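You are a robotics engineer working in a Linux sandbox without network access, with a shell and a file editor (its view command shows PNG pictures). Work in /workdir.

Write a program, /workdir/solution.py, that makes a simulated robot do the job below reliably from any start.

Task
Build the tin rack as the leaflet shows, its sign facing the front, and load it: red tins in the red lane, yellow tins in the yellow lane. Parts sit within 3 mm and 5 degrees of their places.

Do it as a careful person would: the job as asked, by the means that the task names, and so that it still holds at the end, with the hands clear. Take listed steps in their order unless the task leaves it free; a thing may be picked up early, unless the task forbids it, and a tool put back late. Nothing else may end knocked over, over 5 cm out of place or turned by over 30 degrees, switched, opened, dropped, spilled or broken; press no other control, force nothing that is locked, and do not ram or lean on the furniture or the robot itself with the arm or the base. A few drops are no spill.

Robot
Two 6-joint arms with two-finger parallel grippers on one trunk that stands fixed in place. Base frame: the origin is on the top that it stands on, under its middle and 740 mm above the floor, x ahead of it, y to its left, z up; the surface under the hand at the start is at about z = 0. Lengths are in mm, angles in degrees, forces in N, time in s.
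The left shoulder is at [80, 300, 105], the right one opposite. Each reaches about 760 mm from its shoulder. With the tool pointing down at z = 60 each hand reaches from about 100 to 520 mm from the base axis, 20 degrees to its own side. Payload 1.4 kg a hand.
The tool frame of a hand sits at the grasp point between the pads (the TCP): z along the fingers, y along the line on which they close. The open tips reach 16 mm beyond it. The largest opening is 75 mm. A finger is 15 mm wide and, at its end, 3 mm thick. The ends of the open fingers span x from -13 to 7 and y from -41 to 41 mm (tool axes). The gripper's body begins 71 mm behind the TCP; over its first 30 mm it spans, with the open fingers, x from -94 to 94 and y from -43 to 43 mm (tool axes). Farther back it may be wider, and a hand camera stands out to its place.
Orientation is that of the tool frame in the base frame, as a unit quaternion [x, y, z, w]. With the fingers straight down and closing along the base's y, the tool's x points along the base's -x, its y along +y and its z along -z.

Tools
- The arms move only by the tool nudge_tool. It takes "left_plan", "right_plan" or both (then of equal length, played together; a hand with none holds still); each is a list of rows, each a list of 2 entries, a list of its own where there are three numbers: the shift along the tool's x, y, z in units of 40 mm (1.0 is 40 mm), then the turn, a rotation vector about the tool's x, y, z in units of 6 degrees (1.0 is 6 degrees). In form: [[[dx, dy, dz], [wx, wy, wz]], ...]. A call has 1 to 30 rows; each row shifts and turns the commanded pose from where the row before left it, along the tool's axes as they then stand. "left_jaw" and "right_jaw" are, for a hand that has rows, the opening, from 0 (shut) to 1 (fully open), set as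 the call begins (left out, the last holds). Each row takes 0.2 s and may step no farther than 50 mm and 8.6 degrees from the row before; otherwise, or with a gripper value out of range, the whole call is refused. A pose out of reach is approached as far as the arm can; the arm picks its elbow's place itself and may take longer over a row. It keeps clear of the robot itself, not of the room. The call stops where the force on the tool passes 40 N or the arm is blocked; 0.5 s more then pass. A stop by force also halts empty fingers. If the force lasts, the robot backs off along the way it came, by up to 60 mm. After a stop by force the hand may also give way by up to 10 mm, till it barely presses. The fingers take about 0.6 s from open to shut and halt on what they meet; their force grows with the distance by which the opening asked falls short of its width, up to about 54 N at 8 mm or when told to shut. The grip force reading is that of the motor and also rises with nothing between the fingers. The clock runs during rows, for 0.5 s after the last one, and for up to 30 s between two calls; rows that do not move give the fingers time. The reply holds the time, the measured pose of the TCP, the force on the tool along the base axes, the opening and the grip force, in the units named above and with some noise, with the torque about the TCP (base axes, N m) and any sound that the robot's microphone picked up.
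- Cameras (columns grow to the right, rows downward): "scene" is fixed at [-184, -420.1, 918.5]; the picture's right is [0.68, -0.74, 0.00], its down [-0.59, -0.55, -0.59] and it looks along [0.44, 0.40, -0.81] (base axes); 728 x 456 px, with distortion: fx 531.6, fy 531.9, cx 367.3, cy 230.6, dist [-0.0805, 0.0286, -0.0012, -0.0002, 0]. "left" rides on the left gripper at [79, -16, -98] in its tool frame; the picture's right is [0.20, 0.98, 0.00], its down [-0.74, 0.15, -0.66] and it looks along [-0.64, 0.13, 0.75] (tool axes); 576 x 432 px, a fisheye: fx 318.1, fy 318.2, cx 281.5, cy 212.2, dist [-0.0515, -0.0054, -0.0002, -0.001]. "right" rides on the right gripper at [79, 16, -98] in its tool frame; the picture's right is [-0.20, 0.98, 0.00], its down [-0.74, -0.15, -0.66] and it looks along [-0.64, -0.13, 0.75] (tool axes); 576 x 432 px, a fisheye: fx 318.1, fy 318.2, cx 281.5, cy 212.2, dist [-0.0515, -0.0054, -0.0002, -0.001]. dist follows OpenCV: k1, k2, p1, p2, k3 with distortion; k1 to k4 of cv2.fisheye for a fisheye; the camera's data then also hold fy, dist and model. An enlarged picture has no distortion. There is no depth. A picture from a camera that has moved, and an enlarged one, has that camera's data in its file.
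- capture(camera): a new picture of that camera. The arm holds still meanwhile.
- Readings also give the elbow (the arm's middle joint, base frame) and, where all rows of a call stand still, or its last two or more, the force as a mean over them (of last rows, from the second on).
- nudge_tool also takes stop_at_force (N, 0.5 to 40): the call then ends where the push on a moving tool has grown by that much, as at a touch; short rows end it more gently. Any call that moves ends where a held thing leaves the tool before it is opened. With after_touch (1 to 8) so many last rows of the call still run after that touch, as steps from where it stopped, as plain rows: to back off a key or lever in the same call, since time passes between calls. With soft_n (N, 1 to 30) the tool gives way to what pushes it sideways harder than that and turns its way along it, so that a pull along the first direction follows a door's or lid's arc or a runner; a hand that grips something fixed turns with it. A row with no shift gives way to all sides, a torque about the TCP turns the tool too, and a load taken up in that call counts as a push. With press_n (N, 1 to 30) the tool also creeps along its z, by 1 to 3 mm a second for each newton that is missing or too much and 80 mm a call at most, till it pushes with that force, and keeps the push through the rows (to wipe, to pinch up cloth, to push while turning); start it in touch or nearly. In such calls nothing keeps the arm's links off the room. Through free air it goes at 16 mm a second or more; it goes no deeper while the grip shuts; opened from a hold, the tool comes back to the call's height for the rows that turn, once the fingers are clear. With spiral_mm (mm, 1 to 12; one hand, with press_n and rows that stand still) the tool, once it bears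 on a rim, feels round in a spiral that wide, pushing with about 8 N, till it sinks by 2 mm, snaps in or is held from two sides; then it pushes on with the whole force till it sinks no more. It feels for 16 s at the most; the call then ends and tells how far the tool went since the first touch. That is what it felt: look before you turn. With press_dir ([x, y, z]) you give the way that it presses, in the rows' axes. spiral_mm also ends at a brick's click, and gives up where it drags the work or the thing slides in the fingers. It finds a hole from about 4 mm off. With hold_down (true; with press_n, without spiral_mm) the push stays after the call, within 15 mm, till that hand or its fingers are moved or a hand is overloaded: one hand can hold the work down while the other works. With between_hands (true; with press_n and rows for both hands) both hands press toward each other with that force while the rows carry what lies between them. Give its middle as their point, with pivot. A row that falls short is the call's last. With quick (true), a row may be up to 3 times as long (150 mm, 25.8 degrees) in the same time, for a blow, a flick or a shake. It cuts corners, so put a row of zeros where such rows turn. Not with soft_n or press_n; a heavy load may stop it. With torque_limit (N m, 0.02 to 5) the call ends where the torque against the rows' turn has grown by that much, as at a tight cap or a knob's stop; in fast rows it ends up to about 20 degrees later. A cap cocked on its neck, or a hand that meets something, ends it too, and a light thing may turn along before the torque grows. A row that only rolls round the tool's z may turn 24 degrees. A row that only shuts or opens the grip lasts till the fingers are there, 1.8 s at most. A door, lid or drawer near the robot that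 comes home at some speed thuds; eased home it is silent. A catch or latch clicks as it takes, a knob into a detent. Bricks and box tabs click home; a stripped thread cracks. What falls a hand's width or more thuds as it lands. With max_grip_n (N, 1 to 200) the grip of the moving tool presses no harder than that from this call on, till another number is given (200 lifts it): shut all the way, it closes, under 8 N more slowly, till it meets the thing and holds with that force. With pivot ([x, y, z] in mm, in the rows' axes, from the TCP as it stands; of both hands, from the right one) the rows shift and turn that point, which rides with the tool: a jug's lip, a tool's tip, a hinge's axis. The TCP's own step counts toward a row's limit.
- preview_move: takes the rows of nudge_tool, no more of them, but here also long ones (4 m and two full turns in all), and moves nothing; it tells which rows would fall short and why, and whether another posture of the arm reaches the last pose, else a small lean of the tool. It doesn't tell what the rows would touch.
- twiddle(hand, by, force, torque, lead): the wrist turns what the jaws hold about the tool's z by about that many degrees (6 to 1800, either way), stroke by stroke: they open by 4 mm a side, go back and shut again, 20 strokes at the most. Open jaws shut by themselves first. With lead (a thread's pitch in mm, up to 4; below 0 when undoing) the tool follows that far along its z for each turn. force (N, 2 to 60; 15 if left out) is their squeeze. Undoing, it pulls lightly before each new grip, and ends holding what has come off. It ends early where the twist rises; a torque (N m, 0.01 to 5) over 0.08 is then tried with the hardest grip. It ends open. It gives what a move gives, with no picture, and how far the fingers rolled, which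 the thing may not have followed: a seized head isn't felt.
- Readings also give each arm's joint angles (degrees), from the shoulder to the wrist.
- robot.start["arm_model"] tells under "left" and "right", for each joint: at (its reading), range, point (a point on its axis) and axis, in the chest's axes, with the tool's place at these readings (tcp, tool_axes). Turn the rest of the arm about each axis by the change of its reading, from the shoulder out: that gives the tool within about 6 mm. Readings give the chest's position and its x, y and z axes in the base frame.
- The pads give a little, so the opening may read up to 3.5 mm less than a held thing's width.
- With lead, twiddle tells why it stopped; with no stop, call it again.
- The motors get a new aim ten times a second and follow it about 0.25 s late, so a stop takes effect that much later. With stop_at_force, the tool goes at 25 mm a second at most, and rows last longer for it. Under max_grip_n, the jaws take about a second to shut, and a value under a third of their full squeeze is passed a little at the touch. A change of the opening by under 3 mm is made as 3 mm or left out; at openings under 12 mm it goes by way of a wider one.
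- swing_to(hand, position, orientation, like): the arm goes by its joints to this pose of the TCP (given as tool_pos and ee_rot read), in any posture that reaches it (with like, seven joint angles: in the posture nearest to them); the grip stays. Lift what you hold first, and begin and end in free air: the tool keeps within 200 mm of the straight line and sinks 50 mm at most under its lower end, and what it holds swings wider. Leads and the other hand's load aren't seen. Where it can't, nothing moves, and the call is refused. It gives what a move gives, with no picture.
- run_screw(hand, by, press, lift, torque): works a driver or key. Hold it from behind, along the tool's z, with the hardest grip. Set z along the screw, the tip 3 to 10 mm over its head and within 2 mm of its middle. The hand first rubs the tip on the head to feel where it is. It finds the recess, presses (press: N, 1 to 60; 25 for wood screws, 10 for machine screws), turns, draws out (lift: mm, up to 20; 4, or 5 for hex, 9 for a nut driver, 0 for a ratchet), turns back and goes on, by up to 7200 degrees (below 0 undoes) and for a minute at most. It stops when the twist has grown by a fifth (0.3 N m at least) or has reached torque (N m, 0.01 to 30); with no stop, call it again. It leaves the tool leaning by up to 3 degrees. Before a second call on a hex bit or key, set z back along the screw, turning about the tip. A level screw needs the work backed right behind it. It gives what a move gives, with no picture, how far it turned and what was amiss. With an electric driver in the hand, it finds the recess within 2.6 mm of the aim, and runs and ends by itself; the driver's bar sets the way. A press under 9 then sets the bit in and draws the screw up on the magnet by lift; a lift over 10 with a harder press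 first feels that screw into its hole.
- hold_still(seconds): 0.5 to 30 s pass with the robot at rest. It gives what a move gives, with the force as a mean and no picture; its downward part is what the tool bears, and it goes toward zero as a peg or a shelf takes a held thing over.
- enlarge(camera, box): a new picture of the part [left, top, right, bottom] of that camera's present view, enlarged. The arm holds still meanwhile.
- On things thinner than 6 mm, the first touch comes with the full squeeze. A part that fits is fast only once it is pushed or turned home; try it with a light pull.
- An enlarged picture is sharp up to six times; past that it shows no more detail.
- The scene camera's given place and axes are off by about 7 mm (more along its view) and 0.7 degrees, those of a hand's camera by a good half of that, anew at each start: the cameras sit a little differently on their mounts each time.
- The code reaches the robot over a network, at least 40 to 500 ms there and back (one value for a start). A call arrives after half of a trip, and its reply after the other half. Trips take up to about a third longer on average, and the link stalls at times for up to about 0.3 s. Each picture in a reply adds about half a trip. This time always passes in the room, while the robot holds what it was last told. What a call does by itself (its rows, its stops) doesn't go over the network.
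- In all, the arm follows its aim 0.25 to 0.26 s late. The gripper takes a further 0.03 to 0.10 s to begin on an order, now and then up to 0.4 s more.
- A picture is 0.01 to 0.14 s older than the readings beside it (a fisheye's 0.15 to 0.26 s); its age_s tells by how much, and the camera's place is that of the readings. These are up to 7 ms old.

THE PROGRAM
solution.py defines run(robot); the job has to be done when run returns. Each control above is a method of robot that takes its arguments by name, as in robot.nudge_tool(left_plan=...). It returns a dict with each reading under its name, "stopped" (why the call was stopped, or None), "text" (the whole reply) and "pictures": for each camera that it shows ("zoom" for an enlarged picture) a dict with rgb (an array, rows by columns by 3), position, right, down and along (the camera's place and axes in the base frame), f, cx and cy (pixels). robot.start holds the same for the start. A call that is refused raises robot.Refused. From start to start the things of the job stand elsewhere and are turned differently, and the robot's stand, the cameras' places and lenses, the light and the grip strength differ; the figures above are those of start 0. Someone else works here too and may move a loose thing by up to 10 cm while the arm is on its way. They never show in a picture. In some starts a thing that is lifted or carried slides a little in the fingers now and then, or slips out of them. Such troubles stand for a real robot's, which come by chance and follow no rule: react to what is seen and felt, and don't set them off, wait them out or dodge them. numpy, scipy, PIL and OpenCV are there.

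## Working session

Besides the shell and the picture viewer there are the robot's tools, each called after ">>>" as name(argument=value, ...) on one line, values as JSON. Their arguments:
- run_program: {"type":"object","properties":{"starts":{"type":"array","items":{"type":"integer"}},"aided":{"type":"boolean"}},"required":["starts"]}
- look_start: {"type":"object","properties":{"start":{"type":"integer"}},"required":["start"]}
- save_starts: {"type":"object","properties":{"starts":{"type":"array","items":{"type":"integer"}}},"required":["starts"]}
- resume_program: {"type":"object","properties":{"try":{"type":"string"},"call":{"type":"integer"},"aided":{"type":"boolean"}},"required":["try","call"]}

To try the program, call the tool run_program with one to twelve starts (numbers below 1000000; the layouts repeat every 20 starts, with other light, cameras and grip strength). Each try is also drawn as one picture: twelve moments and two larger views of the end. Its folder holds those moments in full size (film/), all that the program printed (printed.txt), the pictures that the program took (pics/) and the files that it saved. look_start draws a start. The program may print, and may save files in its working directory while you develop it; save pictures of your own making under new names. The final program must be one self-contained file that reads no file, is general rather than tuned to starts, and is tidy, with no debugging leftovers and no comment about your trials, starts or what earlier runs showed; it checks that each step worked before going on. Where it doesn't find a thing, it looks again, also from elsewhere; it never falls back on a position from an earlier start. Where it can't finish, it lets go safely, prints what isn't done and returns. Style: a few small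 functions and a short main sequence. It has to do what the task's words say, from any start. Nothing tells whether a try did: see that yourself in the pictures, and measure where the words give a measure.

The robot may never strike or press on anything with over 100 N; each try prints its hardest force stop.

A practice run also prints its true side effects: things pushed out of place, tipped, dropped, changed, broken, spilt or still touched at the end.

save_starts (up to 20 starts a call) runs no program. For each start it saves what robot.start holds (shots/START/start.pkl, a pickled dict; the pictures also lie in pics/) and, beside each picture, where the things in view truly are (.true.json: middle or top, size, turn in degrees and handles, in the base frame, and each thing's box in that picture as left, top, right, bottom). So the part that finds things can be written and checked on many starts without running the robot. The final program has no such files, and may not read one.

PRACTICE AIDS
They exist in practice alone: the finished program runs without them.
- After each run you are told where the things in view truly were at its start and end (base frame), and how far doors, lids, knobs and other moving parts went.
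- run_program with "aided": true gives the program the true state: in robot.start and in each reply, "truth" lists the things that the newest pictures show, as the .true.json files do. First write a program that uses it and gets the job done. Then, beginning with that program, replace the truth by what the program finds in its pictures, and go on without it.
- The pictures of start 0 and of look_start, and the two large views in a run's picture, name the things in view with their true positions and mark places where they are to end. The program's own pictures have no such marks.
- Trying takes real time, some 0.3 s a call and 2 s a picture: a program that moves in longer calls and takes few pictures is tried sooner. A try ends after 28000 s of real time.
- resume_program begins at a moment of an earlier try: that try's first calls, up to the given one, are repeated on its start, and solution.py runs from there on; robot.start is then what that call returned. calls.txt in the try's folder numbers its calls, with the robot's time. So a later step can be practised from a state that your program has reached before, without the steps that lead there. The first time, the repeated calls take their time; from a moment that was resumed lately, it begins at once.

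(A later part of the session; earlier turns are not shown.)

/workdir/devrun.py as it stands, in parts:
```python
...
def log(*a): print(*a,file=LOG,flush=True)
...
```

>>> run_program(starts=[61,62,63,64,65,66,67,68,69,70,91,72])

```text
start 61: the program ran to its end; ended at 982 s after 579 calls; force stops 0; side effects: none; picture: runs/039_start61/film.png
truly, at the start (base frame, mm): tin rack base middle [353.0, 121.0, 11.0], turned -81.0 degrees; lane wall middle [332.0, 523.0, 51.0], turned -96.0 degrees; lane wall middle [327.0, 477.0, 51.0], turned -96.0 degrees; lane wall middle [322.0, 432.0, 51.0], turned -96.0 degrees; cross bar middle [318.0, 386.0, 27.0], turned -6.0 degrees; cross bar middle [313.0, 340.0, 27.0], turned -6.0 degrees; lane ramp middle [341.0, -285.0, 25.0], turned -89.0 degrees; lane ramp middle [331.0, -379.0, 24.0], turned 126.0 degrees; tomato paste tin middle [251.0, -104.0, 36.0], turned -90.0 degrees; tomato paste tin middle [339.0, -104.0, 36.0], turned -90.0 degrees; tomato paste tin middle [427.0, -103.0, 36.0], turned -90.0 degrees; chilli paste tin middle [252.0, -204.0, 36.0], turned -90.0 degrees; chilli paste tin middle [340.0, -204.0, 36.0], turned -90.0 degrees; chilli paste tin middle [428.0, -203.0, 36.0], turned -91.0 degrees; rack sign middle [308.0, 294.0, 27.0], turned -6.0 degrees; tin board middle [340.0, -217.0, 9.0], turned -89.0 degrees
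truly, at the end (base frame, mm): tin rack base middle [353.0, 121.0, 11.0], turned -81.0 degrees; lane wall middle [375.0, 44.0, 54.0], turned -81.0 degrees; lane wall middle [362.0, 123.0, 54.0], turned -81.0 degrees; lane wall middle [349.0, 202.0, 54.0], turned -81.0 degrees; cross bar middle [453.0, 138.0, 85.0], turned -81.0 degrees; cross bar middle [271.0, 108.0, 61.0], turned -81.0 degrees; lane ramp middle [353.0, 162.0, 31.0], turned -81.0 degrees; lane ramp middle [366.0, 83.0, 31.0], turned -81.0 degrees; tomato paste tin middle [398.0, 168.0, 70.0], turned 9.0 degrees; tomato paste tin middle [346.0, 159.0, 65.0], turned 9.0 degrees; tomato paste tin middle [294.0, 151.0, 59.0], turned 9.0 degrees; chilli paste tin middle [410.0, 92.0, 70.0], turned 9.0 degrees; chilli paste tin middle [358.0, 82.0, 65.0], turned 9.0 degrees; chilli paste tin middle [306.0, 74.0, 59.0], turned 9.0 degrees; rack sign middle [242.0, 103.0, 29.0], turned -81.0 degrees; tin board middle [341.0, -217.0, 9.0], turned -90.0 degrees
  step 5 call 240 the cross bar is not between the fingers
done, real 1299

start 62: the program ran to its end; ended at 735 s after 535 calls; force stops 0; side effects: none; picture: runs/039_start62/film.png
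truly, at the start (base frame, mm): tin rack base middle [304.0, 98.0, 11.0], turned -103.0 degrees; lane wall middle [350.0, 523.0, 51.0], turned -90.0 degrees; lane wall middle [349.0, 477.0, 51.0], turned -90.0 degrees; lane wall middle [349.0, 431.0, 51.0], turned -90.0 degrees; cross bar middle [349.0, 385.0, 27.0], turned 0.0 degrees; cross bar middle [348.0, 339.0, 27.0], turned 0.0 degrees; lane ramp middle [342.0, -280.0, 25.0], turned -92.0 degrees; lane ramp middle [356.0, -366.0, 25.0], turned -92.0 degrees; tomato paste tin middle [260.0, -97.0, 36.0], turned -96.0 degrees; tomato paste tin middle [348.0, -99.0, 36.0], turned -96.0 degrees; tomato paste tin middle [436.0, -102.0, 36.0], turned -96.0 degrees; chilli paste tin middle [257.0, -196.0, 36.0], turned -96.0 degrees; chilli paste tin middle [345.0, -199.0, 36.0], turned -96.0 degrees; chilli paste tin middle [433.0, -202.0, 36.0], turned -96.0 degrees; rack sign middle [348.0, 293.0, 27.0], turned 0.0 degrees; tin board middle [344.0, -212.0, 9.0], turned -92.0 degrees
truly, at the end (base frame, mm): tin rack base middle [304.0, 98.0, 11.0], turned -103.0 degrees; lane wall middle [296.0, 18.0, 54.0], turned -103.0 degrees; lane wall middle [314.0, 96.0, 54.0], turned -103.0 degrees; lane wall middle [331.0, 174.0, 54.0], turned -103.0 degrees; cross bar middle [404.0, 76.0, 85.0], turned 77.0 degrees; cross bar middle [223.0, 116.0, 61.0], turned -103.0 degrees; lane ramp middle [320.0, 135.0, 31.0], turned -103.0 degrees; lane ramp middle [302.0, 57.0, 31.0], turned -103.0 degrees; tomato paste tin middle [364.0, 127.0, 70.0], turned -13.0 degrees; tomato paste tin middle [312.0, 136.0, 65.0], turned -13.0 degrees; tomato paste tin middle [261.0, 147.0, 59.0], turned -13.0 degrees; chilli paste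 tin middle [347.0, 50.0, 70.0], turned -13.0 degrees; chilli paste tin middle [295.0, 60.0, 65.0], turned -13.0 degrees; chilli paste tin middle [244.0, 72.0, 59.0], turned -13.0 degrees; rack sign middle [196.0, 121.0, 29.0], turned -103.0 degrees; tin board middle [344.0, -212.0, 9.0], turned -92.0 degrees
done, real 1125

start 63: the program ran to its end; ended at 849 s after 578 calls; force stops 0; side effects: none; picture: runs/039_start63/film.png
truly, at the start (base frame, mm): tin rack base middle [318.0, 132.0, 11.0], turned -85.0 degrees; lane wall middle [333.0, 517.0, 51.0], turned -88.0 degrees; lane wall middle [335.0, 471.0, 51.0], turned -88.0 degrees; lane wall middle [337.0, 425.0, 51.0], turned -88.0 degrees; cross bar middle [339.0, 379.0, 27.0], turned 2.0 degrees; cross bar middle [341.0, 333.0, 27.0], turned 2.0 degrees; lane ramp middle [556.0, -334.0, 16.0], turned 80.0 degrees; lane ramp middle [287.0, -364.0, 23.0], turned -10.0 degrees; tomato paste tin middle [239.0, -76.0, 36.0], turned -83.0 degrees; tomato paste tin middle [327.0, -73.0, 36.0], turned -83.0 degrees; tomato paste tin middle [415.0, -69.0, 36.0], turned -83.0 degrees; chilli paste tin middle [243.0, -176.0, 36.0], turned -83.0 degrees; chilli paste tin middle [331.0, -173.0, 36.0], turned -83.0 degrees; chilli paste tin middle [419.0, -169.0, 36.0], turned -83.0 degrees; rack sign middle [343.0, 287.0, 27.0], turned 2.0 degrees; plywood parts board middle [338.0, 402.0, 15.0], turned -88.0 degrees
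truly, at the end (base frame, mm): tin rack base middle [318.0, 132.0, 11.0], turned -85.0 degrees; lane wall middle [335.0, 53.0, 54.0], turned -85.0 degrees; lane wall middle [327.0, 133.0, 54.0], turned -85.0 degrees; lane wall middle [320.0, 213.0, 54.0], turned -85.0 degrees; cross bar middle [419.0, 141.0, 85.0], turned 95.0 degrees; cross bar middle [235.0, 125.0, 61.0], turned -85.0 degrees; lane ramp middle [328.0, 92.0, 31.0], turned -85.0 degrees; lane ramp middle [321.0, 172.0, 31.0], turned -85.0 degrees; tomato paste tin middle [366.0, 179.0, 70.0], turned 5.0 degrees; tomato paste tin middle [314.0, 172.0, 65.0], turned 5.0 degrees; tomato paste tin middle [261.0, 166.0, 59.0], turned 5.0 degrees; chilli paste tin middle [373.0, 98.0, 70.0], turned 5.0 degrees; chilli paste tin middle [321.0, 94.0, 65.0], turned 5.0 degrees; chilli paste tin middle [268.0, 90.0, 59.0], turned 5.0 degrees; rack sign middle [207.0, 122.0, 29.0], turned -85.0 degrees; tin board middle [332.0, -186.0, 9.0], turned -88.0 degrees
  step 0 call 94 the ramp in the hand can't be made out
  step 8 call 389 the red tin has turned in the fingers
done, real 1283

start 64: the program ran to its end; ended at 667 s after 497 calls; force stops 0; side effects: none; picture: runs/039_start64/film.png
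truly, at the start (base frame, mm): tin rack base middle [323.0, 27.0, 11.0], turned -91.0 degrees; lane wall middle [282.0, 420.0, 51.0], turned -86.0 degrees; lane wall middle [285.0, 374.0, 51.0], turned -86.0 degrees; lane wall middle [288.0, 328.0, 51.0], turned -86.0 degrees; cross bar middle [291.0, 282.0, 27.0], turned 4.0 degrees; cross bar middle [294.0, 236.0, 27.0], turned 4.0 degrees; lane ramp middle [310.0, -344.0, 25.0], turned -96.0 degrees; lane ramp middle [263.0, -445.0, 23.0], turned 128.0 degrees; tomato paste tin middle [241.0, -155.0, 36.0], turned -95.0 degrees; tomato paste tin middle [329.0, -164.0, 36.0], turned -95.0 degrees; tomato paste tin middle [416.0, -173.0, 36.0], turned -95.0 degrees; chilli paste tin middle [231.0, -254.0, 36.0], turned -95.0 degrees; chilli paste tin middle [319.0, -263.0, 36.0], turned -95.0 degrees; chilli paste tin middle [406.0, -272.0, 36.0], turned -96.0 degrees; rack sign middle [297.0, 190.0, 27.0], turned 4.0 degrees; tin board middle [317.0, -276.0, 9.0], turned -96.0 degrees
truly, at the end (base frame, mm): tin rack base middle [323.0, 27.0, 11.0], turned -91.0 degrees; lane wall middle [331.0, -54.0, 54.0], turned -91.0 degrees; lane wall middle [332.0, 27.0, 54.0], turned -91.0 degrees; lane wall middle [333.0, 107.0, 54.0], turned -91.0 degrees; cross bar middle [424.0, 25.0, 85.0], turned -91.0 degrees; cross bar middle [240.0, 28.0, 61.0], turned -91.0 degrees; lane ramp middle [330.0, 67.0, 31.0], turned -91.0 degrees; lane ramp middle [328.0, -13.0, 31.0], turned -91.0 degrees; tomato paste tin middle [375.0, 67.0, 70.0], turned -1.0 degrees; tomato paste tin middle [322.0, 67.0, 65.0], turned -1.0 degrees; tomato paste tin middle [270.0, 68.0, 59.0], turned -1.0 degrees; chilli paste tin middle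 [374.0, -12.0, 70.0], turned -1.0 degrees; chilli paste tin middle [321.0, -12.0, 65.0], turned -1.0 degrees; chilli paste tin middle [269.0, -11.0, 59.0], turned -1.0 degrees; rack sign middle [211.0, 28.0, 29.0], turned -91.0 degrees; tin board middle [317.0, -276.0, 9.0], turned -96.0 degrees
done, real 1066

start 65: the program ran to its end; ended at 748 s after 547 calls; force stops 0; side effects: none; picture: runs/039_start65/film.png
truly, at the start (base frame, mm): tin rack base middle [307.0, 81.0, 11.0], turned -84.0 degrees; lane wall middle [345.0, 475.0, 51.0], turned -90.0 degrees; lane wall middle [345.0, 429.0, 51.0], turned -90.0 degrees; lane wall middle [345.0, 383.0, 51.0], turned -90.0 degrees; cross bar middle [345.0, 337.0, 27.0], turned 0.0 degrees; cross bar middle [345.0, 291.0, 27.0], turned 0.0 degrees; lane ramp middle [291.0, -429.0, 16.0], turned 90.0 degrees; lane ramp middle [484.0, -329.0, 25.0], turned 115.0 degrees; tomato paste tin middle [257.0, -107.0, 36.0], turned -103.0 degrees; tomato paste tin middle [345.0, -107.0, 36.0], turned -103.0 degrees; tomato paste tin middle [433.0, -107.0, 36.0], turned -103.0 degrees; chilli paste tin middle [257.0, -207.0, 36.0], turned -103.0 degrees; chilli paste tin middle [345.0, -207.0, 36.0], turned -103.0 degrees; chilli paste tin middle [433.0, -207.0, 36.0], turned -103.0 degrees; rack sign middle [345.0, 245.0, 27.0], turned 0.0 degrees; plywood parts board middle [345.0, 360.0, 15.0], turned -90.0 degrees
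truly, at the end (base frame, mm): tin rack base middle [307.0, 81.0, 11.0], turned -84.0 degrees; lane wall middle [324.0, 3.0, 54.0], turned -84.0 degrees; lane wall middle [316.0, 83.0, 54.0], turned -84.0 degrees; lane wall middle [307.0, 162.0, 54.0], turned -84.0 degrees; cross bar middle [407.0, 93.0, 85.0], turned -84.0 degrees; cross bar middle [224.0, 73.0, 61.0], turned -84.0 degrees; lane ramp middle [309.0, 121.0, 31.0], turned -84.0 degrees; lane ramp middle [317.0, 42.0, 31.0], turned -84.0 degrees; tomato paste tin middle [354.0, 126.0, 70.0], turned 6.0 degrees; tomato paste tin middle [302.0, 121.0, 65.0], turned 6.0 degrees; tomato paste tin middle [249.0, 114.0, 59.0], turned 6.0 degrees; chilli paste tin middle [362.0, 49.0, 70.0], turned 6.0 degrees; chilli paste tin middle [310.0, 43.0, 65.0], turned 6.0 degrees; chilli paste tin middle [257.0, 37.0, 59.0], turned 6.0 degrees; rack sign middle [196.0, 69.0, 29.0], turned -84.0 degrees; plywood parts board middle [345.0, 360.0, 15.0], turned -90.0 degrees
  step 7 call 340 the rack is not where it was
done, real 1151

start 66: the program ran to its end; ended at 734 s after 499 calls; force stops 0; side effects: none; picture: runs/039_start66/film.png
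truly, at the start (base frame, mm): tin rack base middle [270.0, 90.0, 11.0], turned -97.0 degrees; lane wall middle [295.0, 475.0, 51.0], turned -90.0 degrees; lane wall middle [295.0, 429.0, 51.0], turned -90.0 degrees; lane wall middle [295.0, 383.0, 51.0], turned -90.0 degrees; cross bar middle [295.0, 337.0, 27.0], turned 0.0 degrees; cross bar middle [295.0, 291.0, 27.0], turned 0.0 degrees; lane ramp middle [280.0, -305.0, 25.0], turned -88.0 degrees; lane ramp middle [384.0, -416.0, 22.0], turned -41.0 degrees; tomato paste tin middle [187.0, -127.0, 36.0], turned -101.0 degrees; tomato paste tin middle [275.0, -124.0, 36.0], turned -101.0 degrees; tomato paste tin middle [363.0, -122.0, 36.0], turned -101.0 degrees; chilli paste tin middle [190.0, -227.0, 36.0], turned -101.0 degrees; chilli paste tin middle [278.0, -224.0, 36.0], turned -101.0 degrees; chilli paste tin middle [366.0, -222.0, 36.0], turned -102.0 degrees; rack sign middle [295.0, 245.0, 27.0], turned 0.0 degrees; plywood parts board middle [295.0, 360.0, 15.0], turned -90.0 degrees
truly, at the end (base frame, mm): tin rack base middle [270.0, 90.0, 11.0], turned -97.0 degrees; lane wall middle [269.0, 10.0, 54.0], turned -97.0 degrees; lane wall middle [279.0, 89.0, 54.0], turned -97.0 degrees; lane wall middle [290.0, 168.0, 54.0], turned -97.0 degrees; cross bar middle [370.0, 78.0, 85.0], turned -97.0 degrees; cross bar middle [188.0, 101.0, 61.0], turned -97.0 degrees; lane ramp middle [271.0, 49.0, 31.0], turned -98.0 degrees; lane ramp middle [282.0, 128.0, 31.0], turned -97.0 degrees; tomato paste tin middle [327.0, 124.0, 70.0], turned -7.0 degrees; tomato paste tin middle [274.0, 130.0, 65.0], turned -7.0 degrees; tomato paste tin middle [222.0, 135.0, 59.0], turned -7.0 degrees; chilli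 paste tin middle [317.0, 46.0, 70.0], turned -8.0 degrees; chilli paste tin middle [264.0, 52.0, 65.0], turned -8.0 degrees; chilli paste tin middle [212.0, 59.0, 59.0], turned -7.0 degrees; rack sign middle [160.0, 104.0, 29.0], turned -97.0 degrees; plywood parts board middle [295.0, 360.0, 15.0], turned -90.0 degrees
done, real 1131

start 67: the program ran to its end; ended at 1348 s after 759 calls; force stops 0; side effects: none; picture: runs/039_start67/film.png
truly, at the start (base frame, mm): tin rack base middle [339.0, 28.0, 11.0], turned 104.0 degrees; lane wall middle [307.0, 433.0, 51.0], turned -91.0 degrees; lane wall middle [307.0, 387.0, 51.0], turned -91.0 degrees; lane wall middle [306.0, 341.0, 51.0], turned -91.0 degrees; cross bar middle [305.0, 295.0, 27.0], turned -1.0 degrees; cross bar middle [304.0, 249.0, 27.0], turned -1.0 degrees; lane ramp middle [381.0, -493.0, 16.0], turned 59.0 degrees; lane ramp middle [348.0, -356.0, 25.0], turned 97.0 degrees; tomato paste tin middle [257.0, -157.0, 36.0], turned -89.0 degrees; tomato paste tin middle [345.0, -157.0, 36.0], turned -90.0 degrees; tomato paste tin middle [433.0, -157.0, 36.0], turned -90.0 degrees; chilli paste tin middle [257.0, -257.0, 36.0], turned -89.0 degrees; chilli paste tin middle [345.0, -257.0, 36.0], turned -89.0 degrees; chilli paste tin middle [433.0, -257.0, 36.0], turned -90.0 degrees; rack sign middle [303.0, 203.0, 27.0], turned -1.0 degrees; tin board middle [345.0, -270.0, 9.0], turned -90.0 degrees
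truly, at the end (base frame, mm): tin rack base middle [305.0, 50.0, 11.0], turned -91.0 degrees; lane wall middle [314.0, -32.0, 54.0], turned -91.0 degrees; lane wall middle [314.0, 48.0, 54.0], turned -91.0 degrees; lane wall middle [315.0, 128.0, 54.0], turned -91.0 degrees; cross bar middle [407.0, 46.0, 85.0], turned -90.0 degrees; cross bar middle [222.0, 49.0, 62.0], turned -90.0 degrees; lane ramp middle [381.0, -493.0, 16.0], turned 59.0 degrees; tomato paste tin middle [357.0, 87.0, 70.0], turned 0.0 degrees; tomato paste tin middle [304.0, 88.0, 65.0], turned 0.0 degrees; tomato paste tin middle [252.0, 89.0, 59.0], turned 0.0 degrees; chilli paste tin middle [387.0, 8.0, 48.0], turned -180.0 degrees; chilli paste tin middle [304.0, 9.0, 48.0], turned -1.0 degrees; chilli paste tin middle [251.0, 9.0, 48.0], turned -1.0 degrees; rack sign middle [192.0, 51.0, 29.0], turned -91.0 degrees; tin board middle [345.0, -270.0, 9.0], turned -90.0 degrees; plywood parts board middle [305.0, 319.0, 15.0], turned -91.0 degrees
  step 1 call 157 there is no clear way
  step 1 call 169 there is no clear way
  step 1 call 181 there is no clear way
  step 1 call 193 there is no clear way
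SKIPPED step 1
  step 12 call 649 the yellow tin is not between the fingers
  step 12 call 662 the yellow tin is not where it was
  step 12 call 675 the yellow tin is not where it was
  step 12 call 688 the yellow tin is not where it was
SKIPPED step 12
done, real 1705

start 68: the program ran to its end; ended at 1097 s after 797 calls; force stops 0; side effects: none; picture: runs/039_start68/film.png
truly, at the start (base frame, mm): tin rack base middle [284.0, 118.0, 11.0], turned -84.0 degrees; lane wall middle [292.0, 523.0, 51.0], turned -88.0 degrees; lane wall middle [293.0, 477.0, 51.0], turned -88.0 degrees; lane wall middle [295.0, 431.0, 51.0], turned -88.0 degrees; cross bar middle [296.0, 385.0, 27.0], turned 2.0 degrees; cross bar middle [298.0, 339.0, 27.0], turned 2.0 degrees; lane ramp middle [551.0, -302.0, 16.0], turned 11.0 degrees; lane ramp middle [267.0, -355.0, 22.0], turned 47.0 degrees; tomato paste tin middle [188.0, -63.0, 36.0], turned -84.0 degrees; tomato paste tin middle [276.0, -60.0, 36.0], turned -85.0 degrees; tomato paste tin middle [364.0, -56.0, 36.0], turned -85.0 degrees; chilli paste tin middle [192.0, -163.0, 36.0], turned -84.0 degrees; chilli paste tin middle [280.0, -160.0, 36.0], turned -84.0 degrees; chilli paste tin middle [368.0, -156.0, 36.0], turned -85.0 degrees; rack sign middle [299.0, 293.0, 27.0], turned 2.0 degrees; plywood parts board middle [296.0, 408.0, 15.0], turned -88.0 degrees
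truly, at the end (base frame, mm): tin rack base middle [284.0, 118.0, 11.0], turned -84.0 degrees; lane wall middle [302.0, 39.0, 54.0], turned -84.0 degrees; lane wall middle [294.0, 119.0, 54.0], turned -84.0 degrees; lane wall middle [286.0, 198.0, 54.0], turned -84.0 degrees; cross bar middle [386.0, 128.0, 85.0], turned -84.0 degrees; cross bar middle [202.0, 110.0, 61.0], turned -84.0 degrees; lane ramp middle [551.0, -302.0, 16.0], turned 11.0 degrees; lane ramp middle [287.0, 158.0, 31.0], turned -84.0 degrees; tomato paste tin middle [333.0, 163.0, 71.0], turned 6.0 degrees; tomato paste tin middle [280.0, 158.0, 65.0], turned 6.0 degrees; tomato paste tin middle [228.0, 152.0, 59.0], turned 6.0 degrees; chilli paste tin middle [359.0, 86.0, 48.0], turned -176.0 degrees; chilli paste tin middle [290.0, 79.0, 48.0], turned 6.0 degrees; chilli paste tin middle [235.0, 74.0, 48.0], turned 6.0 degrees; rack sign middle [173.0, 107.0, 29.0], turned -84.0 degrees; plywood parts board middle [296.0, 408.0, 15.0], turned -88.0 degrees
  step 1 call 119 the ramp is not where it was
  step 1 call 128 the ramp is not where it was
  step 1 call 137 the ramp is not where it was
  step 1 call 146 the ramp is not where it was
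SKIPPED step 1
  step 12 call 665 the yellow tin is not between the fingers
done, real 1713

start 69: the program ran to its end; ended at 1092 s after 649 calls; force stops 3, the hardest at 40 N; side effects: none; picture: runs/039_start69/film.png
truly, at the start (base frame, mm): tin rack base middle [338.0, 67.0, 11.0], turned -95.0 degrees; lane wall middle [340.0, 483.0, 51.0], turned -91.0 degrees; lane wall middle [339.0, 437.0, 51.0], turned -91.0 degrees; lane wall middle [339.0, 391.0, 51.0], turned -91.0 degrees; cross bar middle [338.0, 345.0, 27.0], turned -1.0 degrees; cross bar middle [337.0, 299.0, 27.0], turned -1.0 degrees; lane ramp middle [356.0, -312.0, 25.0], turned 88.0 degrees; lane ramp middle [538.0, -351.0, 21.0], turned 84.0 degrees; tomato paste tin middle [241.0, -102.0, 36.0], turned -103.0 degrees; tomato paste tin middle [329.0, -102.0, 36.0], turned -103.0 degrees; tomato paste tin middle [417.0, -103.0, 36.0], turned -103.0 degrees; chilli paste tin middle [241.0, -202.0, 36.0], turned -103.0 degrees; chilli paste tin middle [329.0, -202.0, 36.0], turned -103.0 degrees; chilli paste tin middle [417.0, -203.0, 36.0], turned -104.0 degrees; rack sign middle [337.0, 253.0, 27.0], turned -1.0 degrees; plywood parts board middle [338.0, 368.0, 15.0], turned -91.0 degrees
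truly, at the end (base frame, mm): tin rack base middle [338.0, 67.0, 11.0], turned -95.0 degrees; lane wall middle [340.0, -13.0, 54.0], turned -95.0 degrees; lane wall middle [348.0, 67.0, 54.0], turned -95.0 degrees; lane wall middle [355.0, 146.0, 54.0], turned -95.0 degrees; cross bar middle [439.0, 58.0, 85.0], turned -95.0 degrees; cross bar middle [256.0, 74.0, 61.0], turned -95.0 degrees; lane ramp middle [348.0, 106.0, 31.0], turned -95.0 degrees; lane ramp middle [341.0, 26.0, 31.0], turned -95.0 degrees; tomato paste tin middle [394.0, 102.0, 70.0], turned -5.0 degrees; tomato paste tin middle [341.0, 107.0, 65.0], turned -5.0 degrees; tomato paste tin middle [289.0, 112.0, 59.0], turned -5.0 degrees; chilli paste tin middle [387.0, 25.0, 70.0], turned -5.0 degrees; chilli paste tin middle [334.0, 29.0, 65.0], turned -5.0 degrees; chilli paste tin middle [281.0, 33.0, 59.0], turned -5.0 degrees; rack sign middle [226.0, 62.0, 34.0], turned -95.0 degrees; plywood parts board middle [338.0, 370.0, 15.0], turned -91.0 degrees
  step 1 call 104 the ramp is not where it was
  step 1 call 110 the ramp is not where it was
  step 7 call 379 stopped in row 4 (left hand): the force on the tool passed its limit at 40 N (the readings are from after the stop); the commanded pose is now the measured one
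  step 7 call 390 the sign is not between the fingers
  step 7 call 402 stopped in row 5 (left hand): the force on the tool passed its limit at 40 N (the readings are from after the stop); the commanded pose is now the measured one
  step 7 call 411 stopped in row 3 (left hand): the force on the tool passed its limit at 40 N (the readings are from after the stop); the commanded pose is now the measured one
SKIPPED step 7
  step 11 call 528 the rack is not where it was
  step 11 call 544 the rack is not where it was
done, real 1542

start 70: the program ran to its end; ended at 876 s after 619 calls; force stops 0; side effects: none; picture: runs/039_start70/film.png
truly, at the start (base frame, mm): tin rack base middle [323.0, 0.0, 11.0], turned -83.0 degrees; lane wall middle [342.0, 420.0, 51.0], turned -89.0 degrees; lane wall middle [343.0, 374.0, 51.0], turned -89.0 degrees; lane wall middle [344.0, 328.0, 51.0], turned -89.0 degrees; cross bar middle [344.0, 282.0, 27.0], turned 1.0 degrees; cross bar middle [345.0, 236.0, 27.0], turned 1.0 degrees; lane ramp middle [314.0, -375.0, 25.0], turned -95.0 degrees; lane ramp middle [346.0, -490.0, 22.0], turned 172.0 degrees; tomato paste tin middle [241.0, -187.0, 36.0], turned -100.0 degrees; tomato paste tin middle [329.0, -194.0, 36.0], turned -100.0 degrees; tomato paste tin middle [416.0, -201.0, 36.0], turned -100.0 degrees; chilli paste tin middle [233.0, -287.0, 36.0], turned -100.0 degrees; chilli paste tin middle [321.0, -294.0, 36.0], turned -100.0 degrees; chilli paste tin middle [408.0, -301.0, 36.0], turned -101.0 degrees; rack sign middle [346.0, 190.0, 27.0], turned 1.0 degrees; plywood parts board middle [344.0, 305.0, 15.0], turned -89.0 degrees
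truly, at the end (base frame, mm): tin rack base middle [323.0, 0.0, 11.0], turned -83.0 degrees; lane wall middle [343.0, -78.0, 54.0], turned -83.0 degrees; lane wall middle [332.0, 2.0, 54.0], turned -83.0 degrees; lane wall middle [322.0, 81.0, 54.0], turned -83.0 degrees; cross bar middle [424.0, 13.0, 85.0], turned -83.0 degrees; cross bar middle [241.0, -10.0, 61.0], turned -83.0 degrees; lane ramp middle [324.0, 40.0, 31.0], turned -83.0 degrees; lane ramp middle [335.0, -39.0, 31.0], turned -83.0 degrees; tomato paste tin middle [370.0, 47.0, 70.0], turned 7.0 degrees; tomato paste tin middle [317.0, 41.0, 65.0], turned 7.0 degrees; tomato paste tin middle [265.0, 34.0, 59.0], turned 7.0 degrees; chilli paste tin middle [379.0, -31.0, 70.0], turned 7.0 degrees; chilli paste tin middle [327.0, -39.0, 65.0], turned 7.0 degrees; chilli paste tin middle [275.0, -46.0, 59.0], turned 7.0 degrees; rack sign middle [212.0, -14.0, 29.0], turned -83.0 degrees; plywood parts board middle [344.0, 305.0, 15.0], turned -89.0 degrees
  step 4 call 308 the wall doesn't go in
done, real 1346

start 91: the program ran to its end; ended at 811 s after 543 calls; force stops 0; side effects: none; picture: runs/039_start91/film.png
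truly, at the start (base frame, mm): tin rack base middle [366.0, 44.0, 11.0], turned 91.0 degrees; lane wall middle [299.0, 431.0, 51.0], turned -91.0 degrees; lane wall middle [299.0, 385.0, 51.0], turned -91.0 degrees; lane wall middle [298.0, 339.0, 51.0], turned -91.0 degrees; cross bar middle [298.0, 293.0, 27.0], turned -1.0 degrees; cross bar middle [297.0, 247.0, 27.0], turned -1.0 degrees; lane ramp middle [157.0, -111.0, 16.0], turned -13.0 degrees; lane ramp middle [324.0, -382.0, 25.0], turned -83.0 degrees; tomato paste tin middle [254.0, -194.0, 36.0], turned -92.0 degrees; tomato paste tin middle [342.0, -198.0, 36.0], turned -92.0 degrees; tomato paste tin middle [430.0, -201.0, 36.0], turned -92.0 degrees; chilli paste tin middle [250.0, -294.0, 36.0], turned -92.0 degrees; chilli paste tin middle [338.0, -298.0, 36.0], turned -92.0 degrees; chilli paste tin middle [426.0, -301.0, 36.0], turned -92.0 degrees; rack sign middle [296.0, 201.0, 27.0], turned -1.0 degrees; tin board middle [337.0, -311.0, 9.0], turned -92.0 degrees
truly, at the end (base frame, mm): tin rack base middle [325.0, 50.0, 11.0], turned -90.0 degrees; lane wall middle [336.0, -30.0, 54.0], turned -90.0 degrees; lane wall middle [335.0, 50.0, 54.0], turned -89.0 degrees; lane wall middle [334.0, 129.0, 54.0], turned -90.0 degrees; cross bar middle [427.0, 51.0, 85.0], turned -90.0 degrees; cross bar middle [242.0, 49.0, 61.0], turned -90.0 degrees; lane ramp middle [332.0, 9.0, 31.0], turned -90.0 degrees; lane ramp middle [331.0, 89.0, 31.0], turned -90.0 degrees; tomato paste tin middle [377.0, 89.0, 70.0], turned 0.0 degrees; tomato paste tin middle [324.0, 88.0, 65.0], turned 0.0 degrees; tomato paste tin middle [272.0, 88.0, 59.0], turned 0.0 degrees; chilli paste tin middle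 [378.0, 12.0, 70.0], turned 0.0 degrees; chilli paste tin middle [325.0, 10.0, 65.0], turned 0.0 degrees; chilli paste tin middle [272.0, 8.0, 59.0], turned 0.0 degrees; rack sign middle [214.0, 49.0, 29.0], turned -90.0 degrees; tin board middle [337.0, -311.0, 9.0], turned -92.0 degrees
  step 1 call 123 the ramp is not where it was
  step 5 call 259 the arm fell short of its aim
done, real 1239

start 72: the program ran to its end; ended at 896 s after 560 calls; force stops 0; side effects: none; picture: runs/039_start72/film.png
truly, at the start (base frame, mm): tin rack base middle [295.0, 117.0, 11.0], turned -94.0 degrees; lane wall middle [275.0, 528.0, 51.0], turned -84.0 degrees; lane wall middle [280.0, 482.0, 51.0], turned -84.0 degrees; lane wall middle [285.0, 436.0, 51.0], turned -84.0 degrees; cross bar middle [290.0, 390.0, 27.0], turned 6.0 degrees; cross bar middle [295.0, 345.0, 27.0], turned 6.0 degrees; lane ramp middle [540.0, -306.0, 16.0], turned 107.0 degrees; lane ramp middle [270.0, -385.0, 16.0], turned 70.0 degrees; tomato paste tin middle [189.0, -49.0, 36.0], turned -91.0 degrees; tomato paste tin middle [277.0, -51.0, 36.0], turned -91.0 degrees; tomato paste tin middle [365.0, -54.0, 36.0], turned -92.0 degrees; chilli paste tin middle [187.0, -149.0, 36.0], turned -91.0 degrees; chilli paste tin middle [275.0, -151.0, 36.0], turned -91.0 degrees; chilli paste tin middle [363.0, -154.0, 36.0], turned -92.0 degrees; rack sign middle [300.0, 299.0, 27.0], turned 6.0 degrees; plywood parts board middle [287.0, 413.0, 15.0], turned -84.0 degrees
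truly, at the end (base frame, mm): tin rack base middle [295.0, 117.0, 11.0], turned -94.0 degrees; lane wall middle [299.0, 37.0, 54.0], turned -94.0 degrees; lane wall middle [305.0, 117.0, 54.0], turned -94.0 degrees; lane wall middle [310.0, 196.0, 54.0], turned -94.0 degrees; cross bar middle [397.0, 111.0, 85.0], turned 86.0 degrees; cross bar middle [212.0, 123.0, 61.0], turned -94.0 degrees; lane ramp middle [299.0, 76.0, 31.0], turned -94.0 degrees; lane ramp middle [304.0, 156.0, 31.0], turned -94.0 degrees; tomato paste tin middle [350.0, 154.0, 70.0], turned -4.0 degrees; tomato paste tin middle [297.0, 157.0, 65.0], turned -4.0 degrees; tomato paste tin middle [244.0, 160.0, 59.0], turned -4.0 degrees; chilli paste tin middle [344.0, 76.0, 70.0], turned -4.0 degrees; chilli paste tin middle [292.0, 79.0, 65.0], turned -4.0 degrees; chilli paste tin middle [239.0, 82.0, 59.0], turned -4.0 degrees; rack sign middle [184.0, 125.0, 29.0], turned -94.0 degrees; plywood parts board middle [287.0, 413.0, 15.0], turned -84.0 degrees
done, real 1328
```

```bash
cd /workdir; cat > mis.sh <<'E'
#!/bin/bash
# mis.sh RUNDIR K BEFORE AFTER : log round the K-th mishap
D=$(ls -d /workdir/runs/$1* | tail -1); n=$(grep -n "MISHAP" $D/log.txt | sed -n "${2}p" | cut -d: -f1)
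sed -n "$((n>$3?n-$3:1)),$((n+$4))p" $D/log.txt | sed 's/ s \[.*//; s/  */ /g; s/np.float64//g; s/array//g' | cut -c1-${5:-170}
E
chmod +x mis.sh; ./mis.sh 039_start67 1 30 30
```

```text
entry (0, 0) [-0.04 -0.17 5.78 0.05 0.2 0.15] lean 0.0
#138 283s r 5 p [324.6 94. 48.7] f [2. 4. 1.] q [54 48 53 71 97 54] g 33.1 
#139 284s r 2 p [324.5 93.8 48.4] f [3. 2. 0.] q [54 48 54 71 97 54] g 33.1 
felt [-0.4 -0.2 -0.06 0.21 0.07 -0.07] 0.1
 o039 l base 0.99/0.96/563 d [-0.08 0.07 -0.06 -0.08 0.01 -0.01]
 o040 r base 0.99/0.95/367 d [-0.19 -0.01 0.38 0.07 0.03 -0.02]
 o041 l ramp 0.95/0.76/82 d [ 0.52 0.07 0.16 -0.02 -0.15 0.02]
 o042 r ramp 1.00/1.00/71 d [-0.17 -0.04 -0.07 0.01 0.13 -0.03]
seen [ 0.7 -0.21 -0.3 0.01 0.03 -0.08] -0.3
#142 288s r 3 {'right_jaw': 0.6} p [323.7 94.2 51.2] f [ 1. 1. -0.] q [55 48 53 72 97 54] g 44.3 
#143 290s r 5 p [312.9 92. 109. ] f [-0. 0. -0.] q [55 48 40 85 97 55] g 44.3 
 o043 l base 0.99/0.94/663 d [-0.05 0.13 -0.05 -0.06 0.02 0.03]
 o044 r base 0.94/0.82/485 d [-1.08 -0.34 -0.58 0. 0.01 0.26]
 o045 l ramp 0.99/0.80/120 d [-0.25 0.48 0.55 -0.28 -0.13 0.08]
 o046 r ramp 1.00/1.00/104 d [ 0.21 -0.72 -0.69 -0.14 0.07 -0.06]
home? True [ 0.73 -0.39 -0.39 -0.4 -0.04 -0.06] 0.9 -0.2
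== checkpoint 1 call 145 real 409 {'nudg': 163, 'prev': 33, 'capt': 76, 'enla': 12}
home? True [ 77.64 -507.46 -12.92 0.38 1.83 149.3 ] 614.9 -12.5
PREVIEW left hand would fall short: row 12, 13, 14, 15, 16, 17 (row 12: the arm would meet the other arm; short by 6.0 mm and 3.0 degrees; another posture of the arm reac
PREVIEW left hand would fall short: row 13, 14, 15, 16, 17, 18 (row 13: the arm would meet the other arm; short by 15.0 mm and 6.0 degrees; another posture of the arm rea
PREVIEW left hand would fall short: row 13, 14, 15, 16, 17, 18 (row 13: the arm would meet the other arm; short by 6.0 mm and 4.0 degrees; another posture of the arm reac
PREVIEW left hand would fall short: row 13, 14, 15, 16, 17, 18, 19 (row 13: the arm would meet the other arm; short by 5.0 mm and 3.0 degrees; another posture of the arm 
PREVIEW left hand would fall short: row 12, 13, 14, 15, 16, 17, 18 (row 12: the arm would meet the other arm; short by 5.0 mm and 3.0 degrees; another posture of the arm 
PREVIEW left hand would fall short: row 12, 13, 14, 15, 16, 17, 18 (row 12: the arm would meet the other arm; short by 7.0 mm and 4.0 degrees; another posture of the arm 
PREVIEW left hand would fall short: row 12, 13, 14, 15, 16, 17 (row 12: the arm would meet the other arm; short by 10.0 mm and 5.0 degrees; another posture of the arm rea
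PREVIEW left hand would fall short: row 12, 13, 14, 15, 16, 17, 18 (row 12: the arm would meet the other arm; short by 4.0 mm and 2.0 degrees; another posture of the arm 
PREVIEW left hand would fall short: row 12, 13, 14, 15, 16, 17, 18 (row 12: the arm would meet the other arm; short by 5.0 mm and 3.0 degrees; another posture of the arm 
PREVIEW left hand would fall short: row 12, 13, 14, 15, 16, 17, 18 (row 12: the arm would meet the other arm; short by 7.0 mm and 4.0 degrees; another posture of the arm 
PREVIEW left hand would fall short: row 12, 13, 14, 15, 16, 17 (row 12: the arm would meet the other arm; short by 10.0 mm and 5.0 degrees; another posture of the arm rea
PREVIEW left hand would fall short: row 12, 13, 14, 15, 16, 17, 18 (row 12: the arm would meet the other arm; short by 4.0 mm and 2.0 degrees; another posture of the arm 
MISHAP there is no clear way
== checkpoint 1m1 call 157 real 416 {'nudg': 163, 'prev': 39, 'capt': 76, 'enla': 12}
home? True [ 77.64 -507.46 -12.92 0.38 1.83 149.3 ] 614.9 -12.5
PREVIEW left hand would fall short: row 12, 13, 14, 15, 16, 17 (row 12: the arm would meet the other arm; short by 6.0 mm and 3.0 degrees; another posture of the arm reac
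PREVIEW left hand would fall short: row 13, 14, 15, 16, 17, 18 (row 13: the arm would meet the other arm; short by 15.0 mm and 6.0 degrees; another posture of the arm rea
PREVIEW left hand would fall short: row 13, 14, 15, 16, 17, 18 (row 13: the arm would meet the other arm; short by 6.0 mm and 4.0 degrees; another posture of the arm reac
PREVIEW left hand would fall short: row 13, 14, 15, 16, 17, 18, 19 (row 13: the arm would meet the other arm; short by 5.0 mm and 3.0 degrees; another posture of the arm 
PREVIEW left hand would fall short: row 12, 13, 14, 15, 16, 17, 18 (row 12: the arm would meet the other arm; short by 5.0 mm and 3.0 degrees; another posture of the arm 
PREVIEW left hand would fall short: row 12, 13, 14, 15, 16, 17, 18 (row 12: the arm would meet the other arm; short by 7.0 mm and 4.0 degrees; another posture of the arm 
PREVIEW left hand would fall short: row 12, 13, 14, 15, 16, 17 (row 12: the arm would meet the other arm; short by 10.0 mm and 5.0 degrees; another posture of the arm rea
PREVIEW left hand would fall short: row 12, 13, 14, 15, 16, 17, 18 (row 12: the arm would meet the other arm; short by 4.0 mm and 2.0 degrees; another posture of the arm 
PREVIEW left hand would fall short: row 12, 13, 14, 15, 16, 17, 18 (row 12: the arm would meet the other arm; short by 5.0 mm and 3.0 degrees; another posture of the arm 
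PREVIEW left hand would fall short: row 12, 13, 14, 15, 16, 17, 18 (row 12: the arm would meet the other arm; short by 7.0 mm and 4.0 degrees; another posture of the arm 
PREVIEW left hand would fall short: row 12, 13, 14, 15, 16, 17 (row 12: the arm would meet the other arm; short by 10.0 mm and 5.0 degrees; another posture of the arm rea
PREVIEW left hand would fall short: row 12, 13, 14, 15, 16, 17, 18 (row 12: the arm would meet the other arm; short by 4.0 mm and 2.0 degrees; another posture of the arm 
MISHAP there is no clear way
== checkpoint 1m2 call 169 real 422 {'nudg': 163, 'prev': 45, 'capt': 76, 'enla': 12}
home? True [ 77.64 -507.46 -12.92 0.38 1.83 149.3 ] 614.9 -12.5
PREVIEW left hand would fall short: row 12, 13, 14, 15, 16, 17 (row 12: the arm would meet the other arm; short by 6.0 mm and 3.0 degrees; another posture of the arm reac
PREVIEW left hand would fall short: row 13, 14, 15, 16, 17, 18 (row 13: the arm would meet the other arm; short by 15.0 mm and 6.0 degrees; another posture of the arm rea
PREVIEW left hand would fall short: row 13, 14, 15, 16, 17, 18 (row 13: the arm would meet the other arm; short by 6.0 mm and 4.0 degrees; another posture of the arm reac
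PREVIEW left hand would fall short: row 13, 14, 15, 16, 17, 18, 19 (row 13: the arm would meet the other arm; short by 5.0 mm and 3.0 degrees; another posture of the arm 
PREVIEW left hand would fall short: row 12, 13, 14, 15, 16, 17, 18 (row 12: the arm would meet the other arm; short by 5.0 mm and 3.0 degrees; another posture of the arm 
PREVIEW left hand would fall short: row 12, 13, 14, 15, 16, 17, 18 (row 12: the arm would meet the other arm; short by 7.0 mm and 4.0 degrees; another posture of the arm 
PREVIEW left hand would fall short: row 12, 13, 14, 15, 16, 17 (row 12: the arm would meet the other arm; short by 10.0 mm and 5.0 degrees; another posture of the arm rea
PREVIEW left hand would fall short: row 12, 13, 14, 15, 16, 17, 18 (row 12: the arm would meet the other arm; short by 4.0 mm and 2.0 degrees; another posture of the arm 
PREVIEW left hand would fall short: row 12, 13, 14, 15, 16, 17, 18 (row 12: the arm would meet the other arm; short by 5.0 mm and 3.0 degrees; another posture of the arm 
PREVIEW left hand would fall short: row 12, 13, 14, 15, 16, 17, 18 (row 12: the arm would meet the other arm; short by 7.0 mm and 4.0 degrees; another posture of the arm 
PREVIEW left hand would fall short: row 12, 13, 14, 15, 16, 17 (row 12: the arm would meet the other arm; short by 10.0 mm and 5.0 degrees; another posture of the arm rea
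PREVIEW left hand would fall short: row 12, 13, 14, 15, 16, 17, 18 (row 12: the arm would meet the other arm; short by 4.0 mm and 2.0 degrees; another posture of the arm 
MISHAP there is no clear way
```

```bash
cd /workdir; ./mis.sh 039_start68 1 28 22
```

```text
lag 2.1 8.1 1.3
#106 172s r 2 p [309.7 150.4 44.6] f [-3. -5. 1.] q [ 66 52 49 66 117 59] g 33.1 
#107 173s r 2 p [310.1 150.6 45.4] f [ 0. 2. -1.] q [ 66 51 49 65 117 58] g 33.1 
felt [ 0.31 0.12 -0.43 0.33 0.2 -0.09] -0.1
 o036 l base 0.98/0.91/521 d [ 0.15 -0.02 0.14 0.01 0.02 0.07]
 o037 r base 0.99/0.95/402 d [-0.4 0.73 0.47 0.05 0.06 -0.12]
 o038 l ramp 0.97/0.89/113 d [ 0.61 0.05 -0.09 0.02 -0.37 -0.01]
 o039 r ramp 0.95/0.39/86 d [-0.31 0. 0.07 -0.11 0.2 -0.04]
seen [ 0.55 -0.43 -0.64 0.11 0.15 -0.02] -0.4
#110 175s r 3 {'right_jaw': 0.6} p [310.6 151.7 45.8] f [-0. 1. -0.] q [ 66 51 49 65 117 58] g 44.2 
#111 177s r 5 p [284.2 147.7 94.4] f [-1. -2. -2.] q [ 68 49 43 75 118 61] g 44.2 
 o040 l base 0.96/0.91/647 d [ 0.08 -0.06 0.01 -0. 0.01 0.02]
 o041 r base 0.92/0.81/497 d [-1.17 -1.33 0.85 0.01 0.03 0.26]
 o042 l ramp 0.99/0.89/137 d [ 0.1 0.07 -0.03 0.08 -0.2 -0.03]
 o043 r ramp 0.99/0.96/108 d [-0.02 -0.11 0.09 -0.05 0.06 0.01]
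home? True [ 0.64 -0.45 -0.62 0.14 0. -0.05] 0.9 -0.6
== checkpoint 1 call 113 real 355 {'nudg': 100, 'prev': 31, 'capt': 70, 'enla': 13}
home? True [ 216.22 -409.81 -17.85 0.79 1.22 95.32] 577.8 -17.2
#115 182s r 17 {'right_jaw': 1.0} p [ 460.5 -305.7 143.8] f [3. 1. 1.] q [-2 18 79 61 88 6] g 74.9 
 o044 r ramp 0.84/0.55/188 d [ 1.02 0.09 0.09 -0.76 0.21 -0.13]
 o044 r ramp 0.65/0.42/190 d [ 0.12 -0.4 0.18 0.63 0.72 0.97]
NOTE ends 0 [-1.95 0.59 0.43]
grip ramp 0.72 [12. 0. 25.47] [ 0.17 0. -0.98] [0. 0.99 0.14] [40. 5.5 16. 0. 0. 90. ] right
watch 1.59 [ 28.76 -11.51 103.44 79.06 -40.55 -94.61]
#118 188s r 17 {'right_jaw': 0.7} p [ 540.6 -301.9 85.5] f [-4. -0. -1.] q [ 2 47 46 84 81 -98] g 55.9 
 o045 r ramp 0.64/0.29/159 d [ 2.75 0.15 1.53 -0.24 -0.29 0.51]
 o045 r ramp 0.68/0.31/159 d [ 1.37 -0.06 2.36 -2.23 -1.01 0.68]
 o045 r ramp 0.64/0.29/159 d [ 2.75 0.15 1.53 -0.24 -0.29 0.51]
MISHAP the ramp is not where it was
== checkpoint 1m1 call 119 real 369 {'nudg': 105, 'prev': 32, 'capt': 75, 'enla': 13}
#121 191s r 7 {'right_jaw': 1.0} p [ 459.2 -277.3 249.3] f [2. 0. 2.] q [ 20 17 67 81 118 -86] g 74.9 
 o046 r ramp 0.80/0.57/189 d [-0.71 1.1 -0.92 0.08 -0. 0.2 ]
home? True [ 215.48 -409.24 -18.13 0.08 0.69 95.41] 577.0 -17.5
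#124 194s r 10 {'right_jaw': 1.0} p [ 470.6 -333.3 127.2] f [1. 0. 1.] q [ -1 18 84 59 86 -56] g 74.9 
 o047 r ramp 0.87/0.49/188 d [-0.05 0.11 1.04 -0.11 -0.23 -0. ]
 o047 r ramp 0.66/0.25/188 d [-0.13 -0.25 1.14 0.07 0.12 -0.14]
NOTE ends 0 [-1.51 0.5 0.15]
grip ramp 0.72 [12. 0. 25.47] [ 0.17 0. -0.98] [0. 0.99 0.14] [40. 5.5 16. 0. 0. 90. ] right
watch 2.62 [ 28.76 -11.45 103.35 79.09 -40.55 -94.61]
#127 199s r 8 {'right_jaw': 0.7} p [ 538.5 -302.2 84.9] f [-4. -1. -2.] q [ 2 48 45 85 81 -98] g 55.9 
 o048 r ramp 0.62/0.28/159 d [ 2.73 -0.63 1.08 -0.37 -0.27 0.37]
 o048 r ramp 0.67/0.33/159 d [ 2.01 -0.72 1.91 -2.03 -0.15 0.27]
 o048 r ramp 0.62/0.28/159 d [ 2.73 -0.63 1.08 -0.37 -0.27 0.37]
MISHAP the ramp is not where it was
== checkpoint 1m2 call 128 real 386 {'nudg': 110, 'prev': 34, 'capt': 80, 'enla': 13}
#130 202s r 7 {'right_jaw': 1.0} p [ 453.9 -280.4 245.7] f [ 0. -0. -1.] q [ 20 16 70 80 119 -85] g 74.9 
 o049 r ramp 0.74/0.49/189 d [-0.14 0.15 -0.35 0.05 0.13 -0.15]
 o049 r ramp 0.75/0.49/189 d [-0.18 -0.18 -0.87 -0.2 0.8 -0.48]
doubt (6, 6, 3, 3, 3, 5) right 0.66 against 0.7 True
home? True [ 215.12 -409.35 -17.59 0.15 0.59 95.25] 576.8 -17.1
#133 206s r 10 {'right_jaw': 1.0} p [ 473.6 -332.3 129.6] f [2. 0. 2.] q [ -1 18 83 59 87 -56] g 74.9 
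```

```bash
cd /workdir; D=runs/039_start68; python3 mont.py v/a.png 2 0.8 1 $D/o044.jpg $D/o045.jpg $D/o046.jpg $D/o049.jpg; cat mont.py; cat zoomfit.py; cat devlib.py
```

```text
import sys,cv2,numpy as np
def mont(files,out,cols=2,scale=1.0,gamma=1.0):
    ims=[cv2.imread(f) if isinstance(f,str) else f for f in files]
    h=max(i.shape[0] for i in ims); w=max(i.shape[1] for i in ims)
    ims=[cv2.copyMakeBorder(i,0,h-i.shape[0],0,w-i.shape[1],cv2.BORDER_CONSTANT) for i in ims]
    while len(ims)%cols: ims.append(ims[0]*0)
    m=np.vstack([np.hstack(ims[j:j+cols]) for j in range(0,len(ims),cols)])
    if gamma!=1: m=(255*(m/255.)**gamma).astype(np.uint8)
    if scale!=1: m=cv2.resize(m,None,fx=scale,fy=scale,interpolation=cv2.INTER_AREA)
    cv2.imwrite(out,m)
if __name__=='__main__':
    mont(sys.argv[5:],sys.argv[1],int(sys.argv[2]),float(sys.argv[3]),float(sys.argv[4]))
from devlib import *
# zoomfit.py RUN scale k1 k2 ... : crops round fitted shapes -> v/m0.png
D=glob.glob('/workdir/runs/'+sys.argv[1]+'*')[0]; out=[]; s=float(sys.argv[2]); W,H=int(os.environ.get('W',330)),int(os.environ.get('H',280))
for k in sys.argv[3:]:
    m=load(f'{D}/m{k}.pkl'); sh=m['shape']
    im=canvas(m['pic'],s); uv=m['picture'].project(apply(m['pose'],sh.rim)); uv=np.clip(uv,0,m['pic']['rgb'].shape[1::-1]); c=((uv.min(0)+uv.max(0))/2*s).astype(int)
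    e=facing_edges(m['picture'],sh,m['pose'])
    for u,v in m['picture'].project(apply(m['pose'],e[::2,:3])): cv2.circle(im,(int((u+.5)*s),int((v+.5)*s)),1,(0,255,0),-1)
    im=cv2.copyMakeBorder(im,500,500,500,500,0); out.append(im[c[1]+500-H:c[1]+500+H,c[0]+500-W:c[0]+500+W])
if len(out)>2 and len(out)%2: out.append(out[0]*0)
cv2.imwrite('v/m0.png',np.hstack(out) if len(out)<3 else np.vstack([np.hstack(out[:len(out)//2]),np.hstack(out[len(out)//2:])]))
import pickle, sys, time
sys.path.insert(0,'/workdir')
from core import *
import core
np.set_printoptions(precision=2,suppress=True,linewidth=170)
class Fake:
    def __init__(s,start): s.start=start
def truth_pose(t):
    """shape, pose (may be ambiguous for ramps)"""
    n=t['name']; c=np.array(t['centre'],float); yaw=t['yaw']; z0=t['foot_top_z'][0]
    if n=='tin rack base': return BASE, shift(c[0],c[1],z0)@turn(Z,yaw)
    if n=='lane wall': return WALL, shift(c[0],c[1],z0)@turn(Z,yaw+90)
    if n=='cross bar': return BAR, shift(c[0],c[1],z0)@turn(Z,yaw)
    if n=='rack sign': return SIGN, shift(c[0],c[1],z0)@turn(Z,yaw)
    if n=='lane ramp': return RAMP, shift(c[0],c[1],c[2]-16)@turn(Z,yaw+90)
    if n=='tomato paste tin': return TINS['red'], shift(*c)@turn(Z,yaw)
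    if n=='chilli paste tin': return TINS['yellow'], shift(*c)@turn(Z,yaw)
    return None,None
def draw(img,picture,shape,M,solids,s=1,colour=(0,255,0)):
    e=seen_edges(picture,shape,M,solids)
    for u,v in picture.project(apply(M,e[:,:3])):
        cv2.circle(img,(int((u+0.5)*s*16-8),int((v+0.5)*s*16-8)),10,colour,-1,cv2.LINE_AA,4)
def canvas(data,s=2,gamma=0.7):
    im=cv2.resize(data['rgb'][...,::-1],None,fx=s,fy=s,interpolation=cv2.INTER_CUBIC)
    return (255*(im/255.)**gamma).astype(np.uint8)
import glob,os
SH={s.name:s for s in (BASE,WALL,BAR,SIGN,RAMP,KIT,*TINS.values())}
def load(f):
    m=pickle.load(open(f,'rb')); m['shape']=SH.get(m['name']) or hand_shape(m['opening']); m['picture']=Picture(m['pic'],None); return m
```

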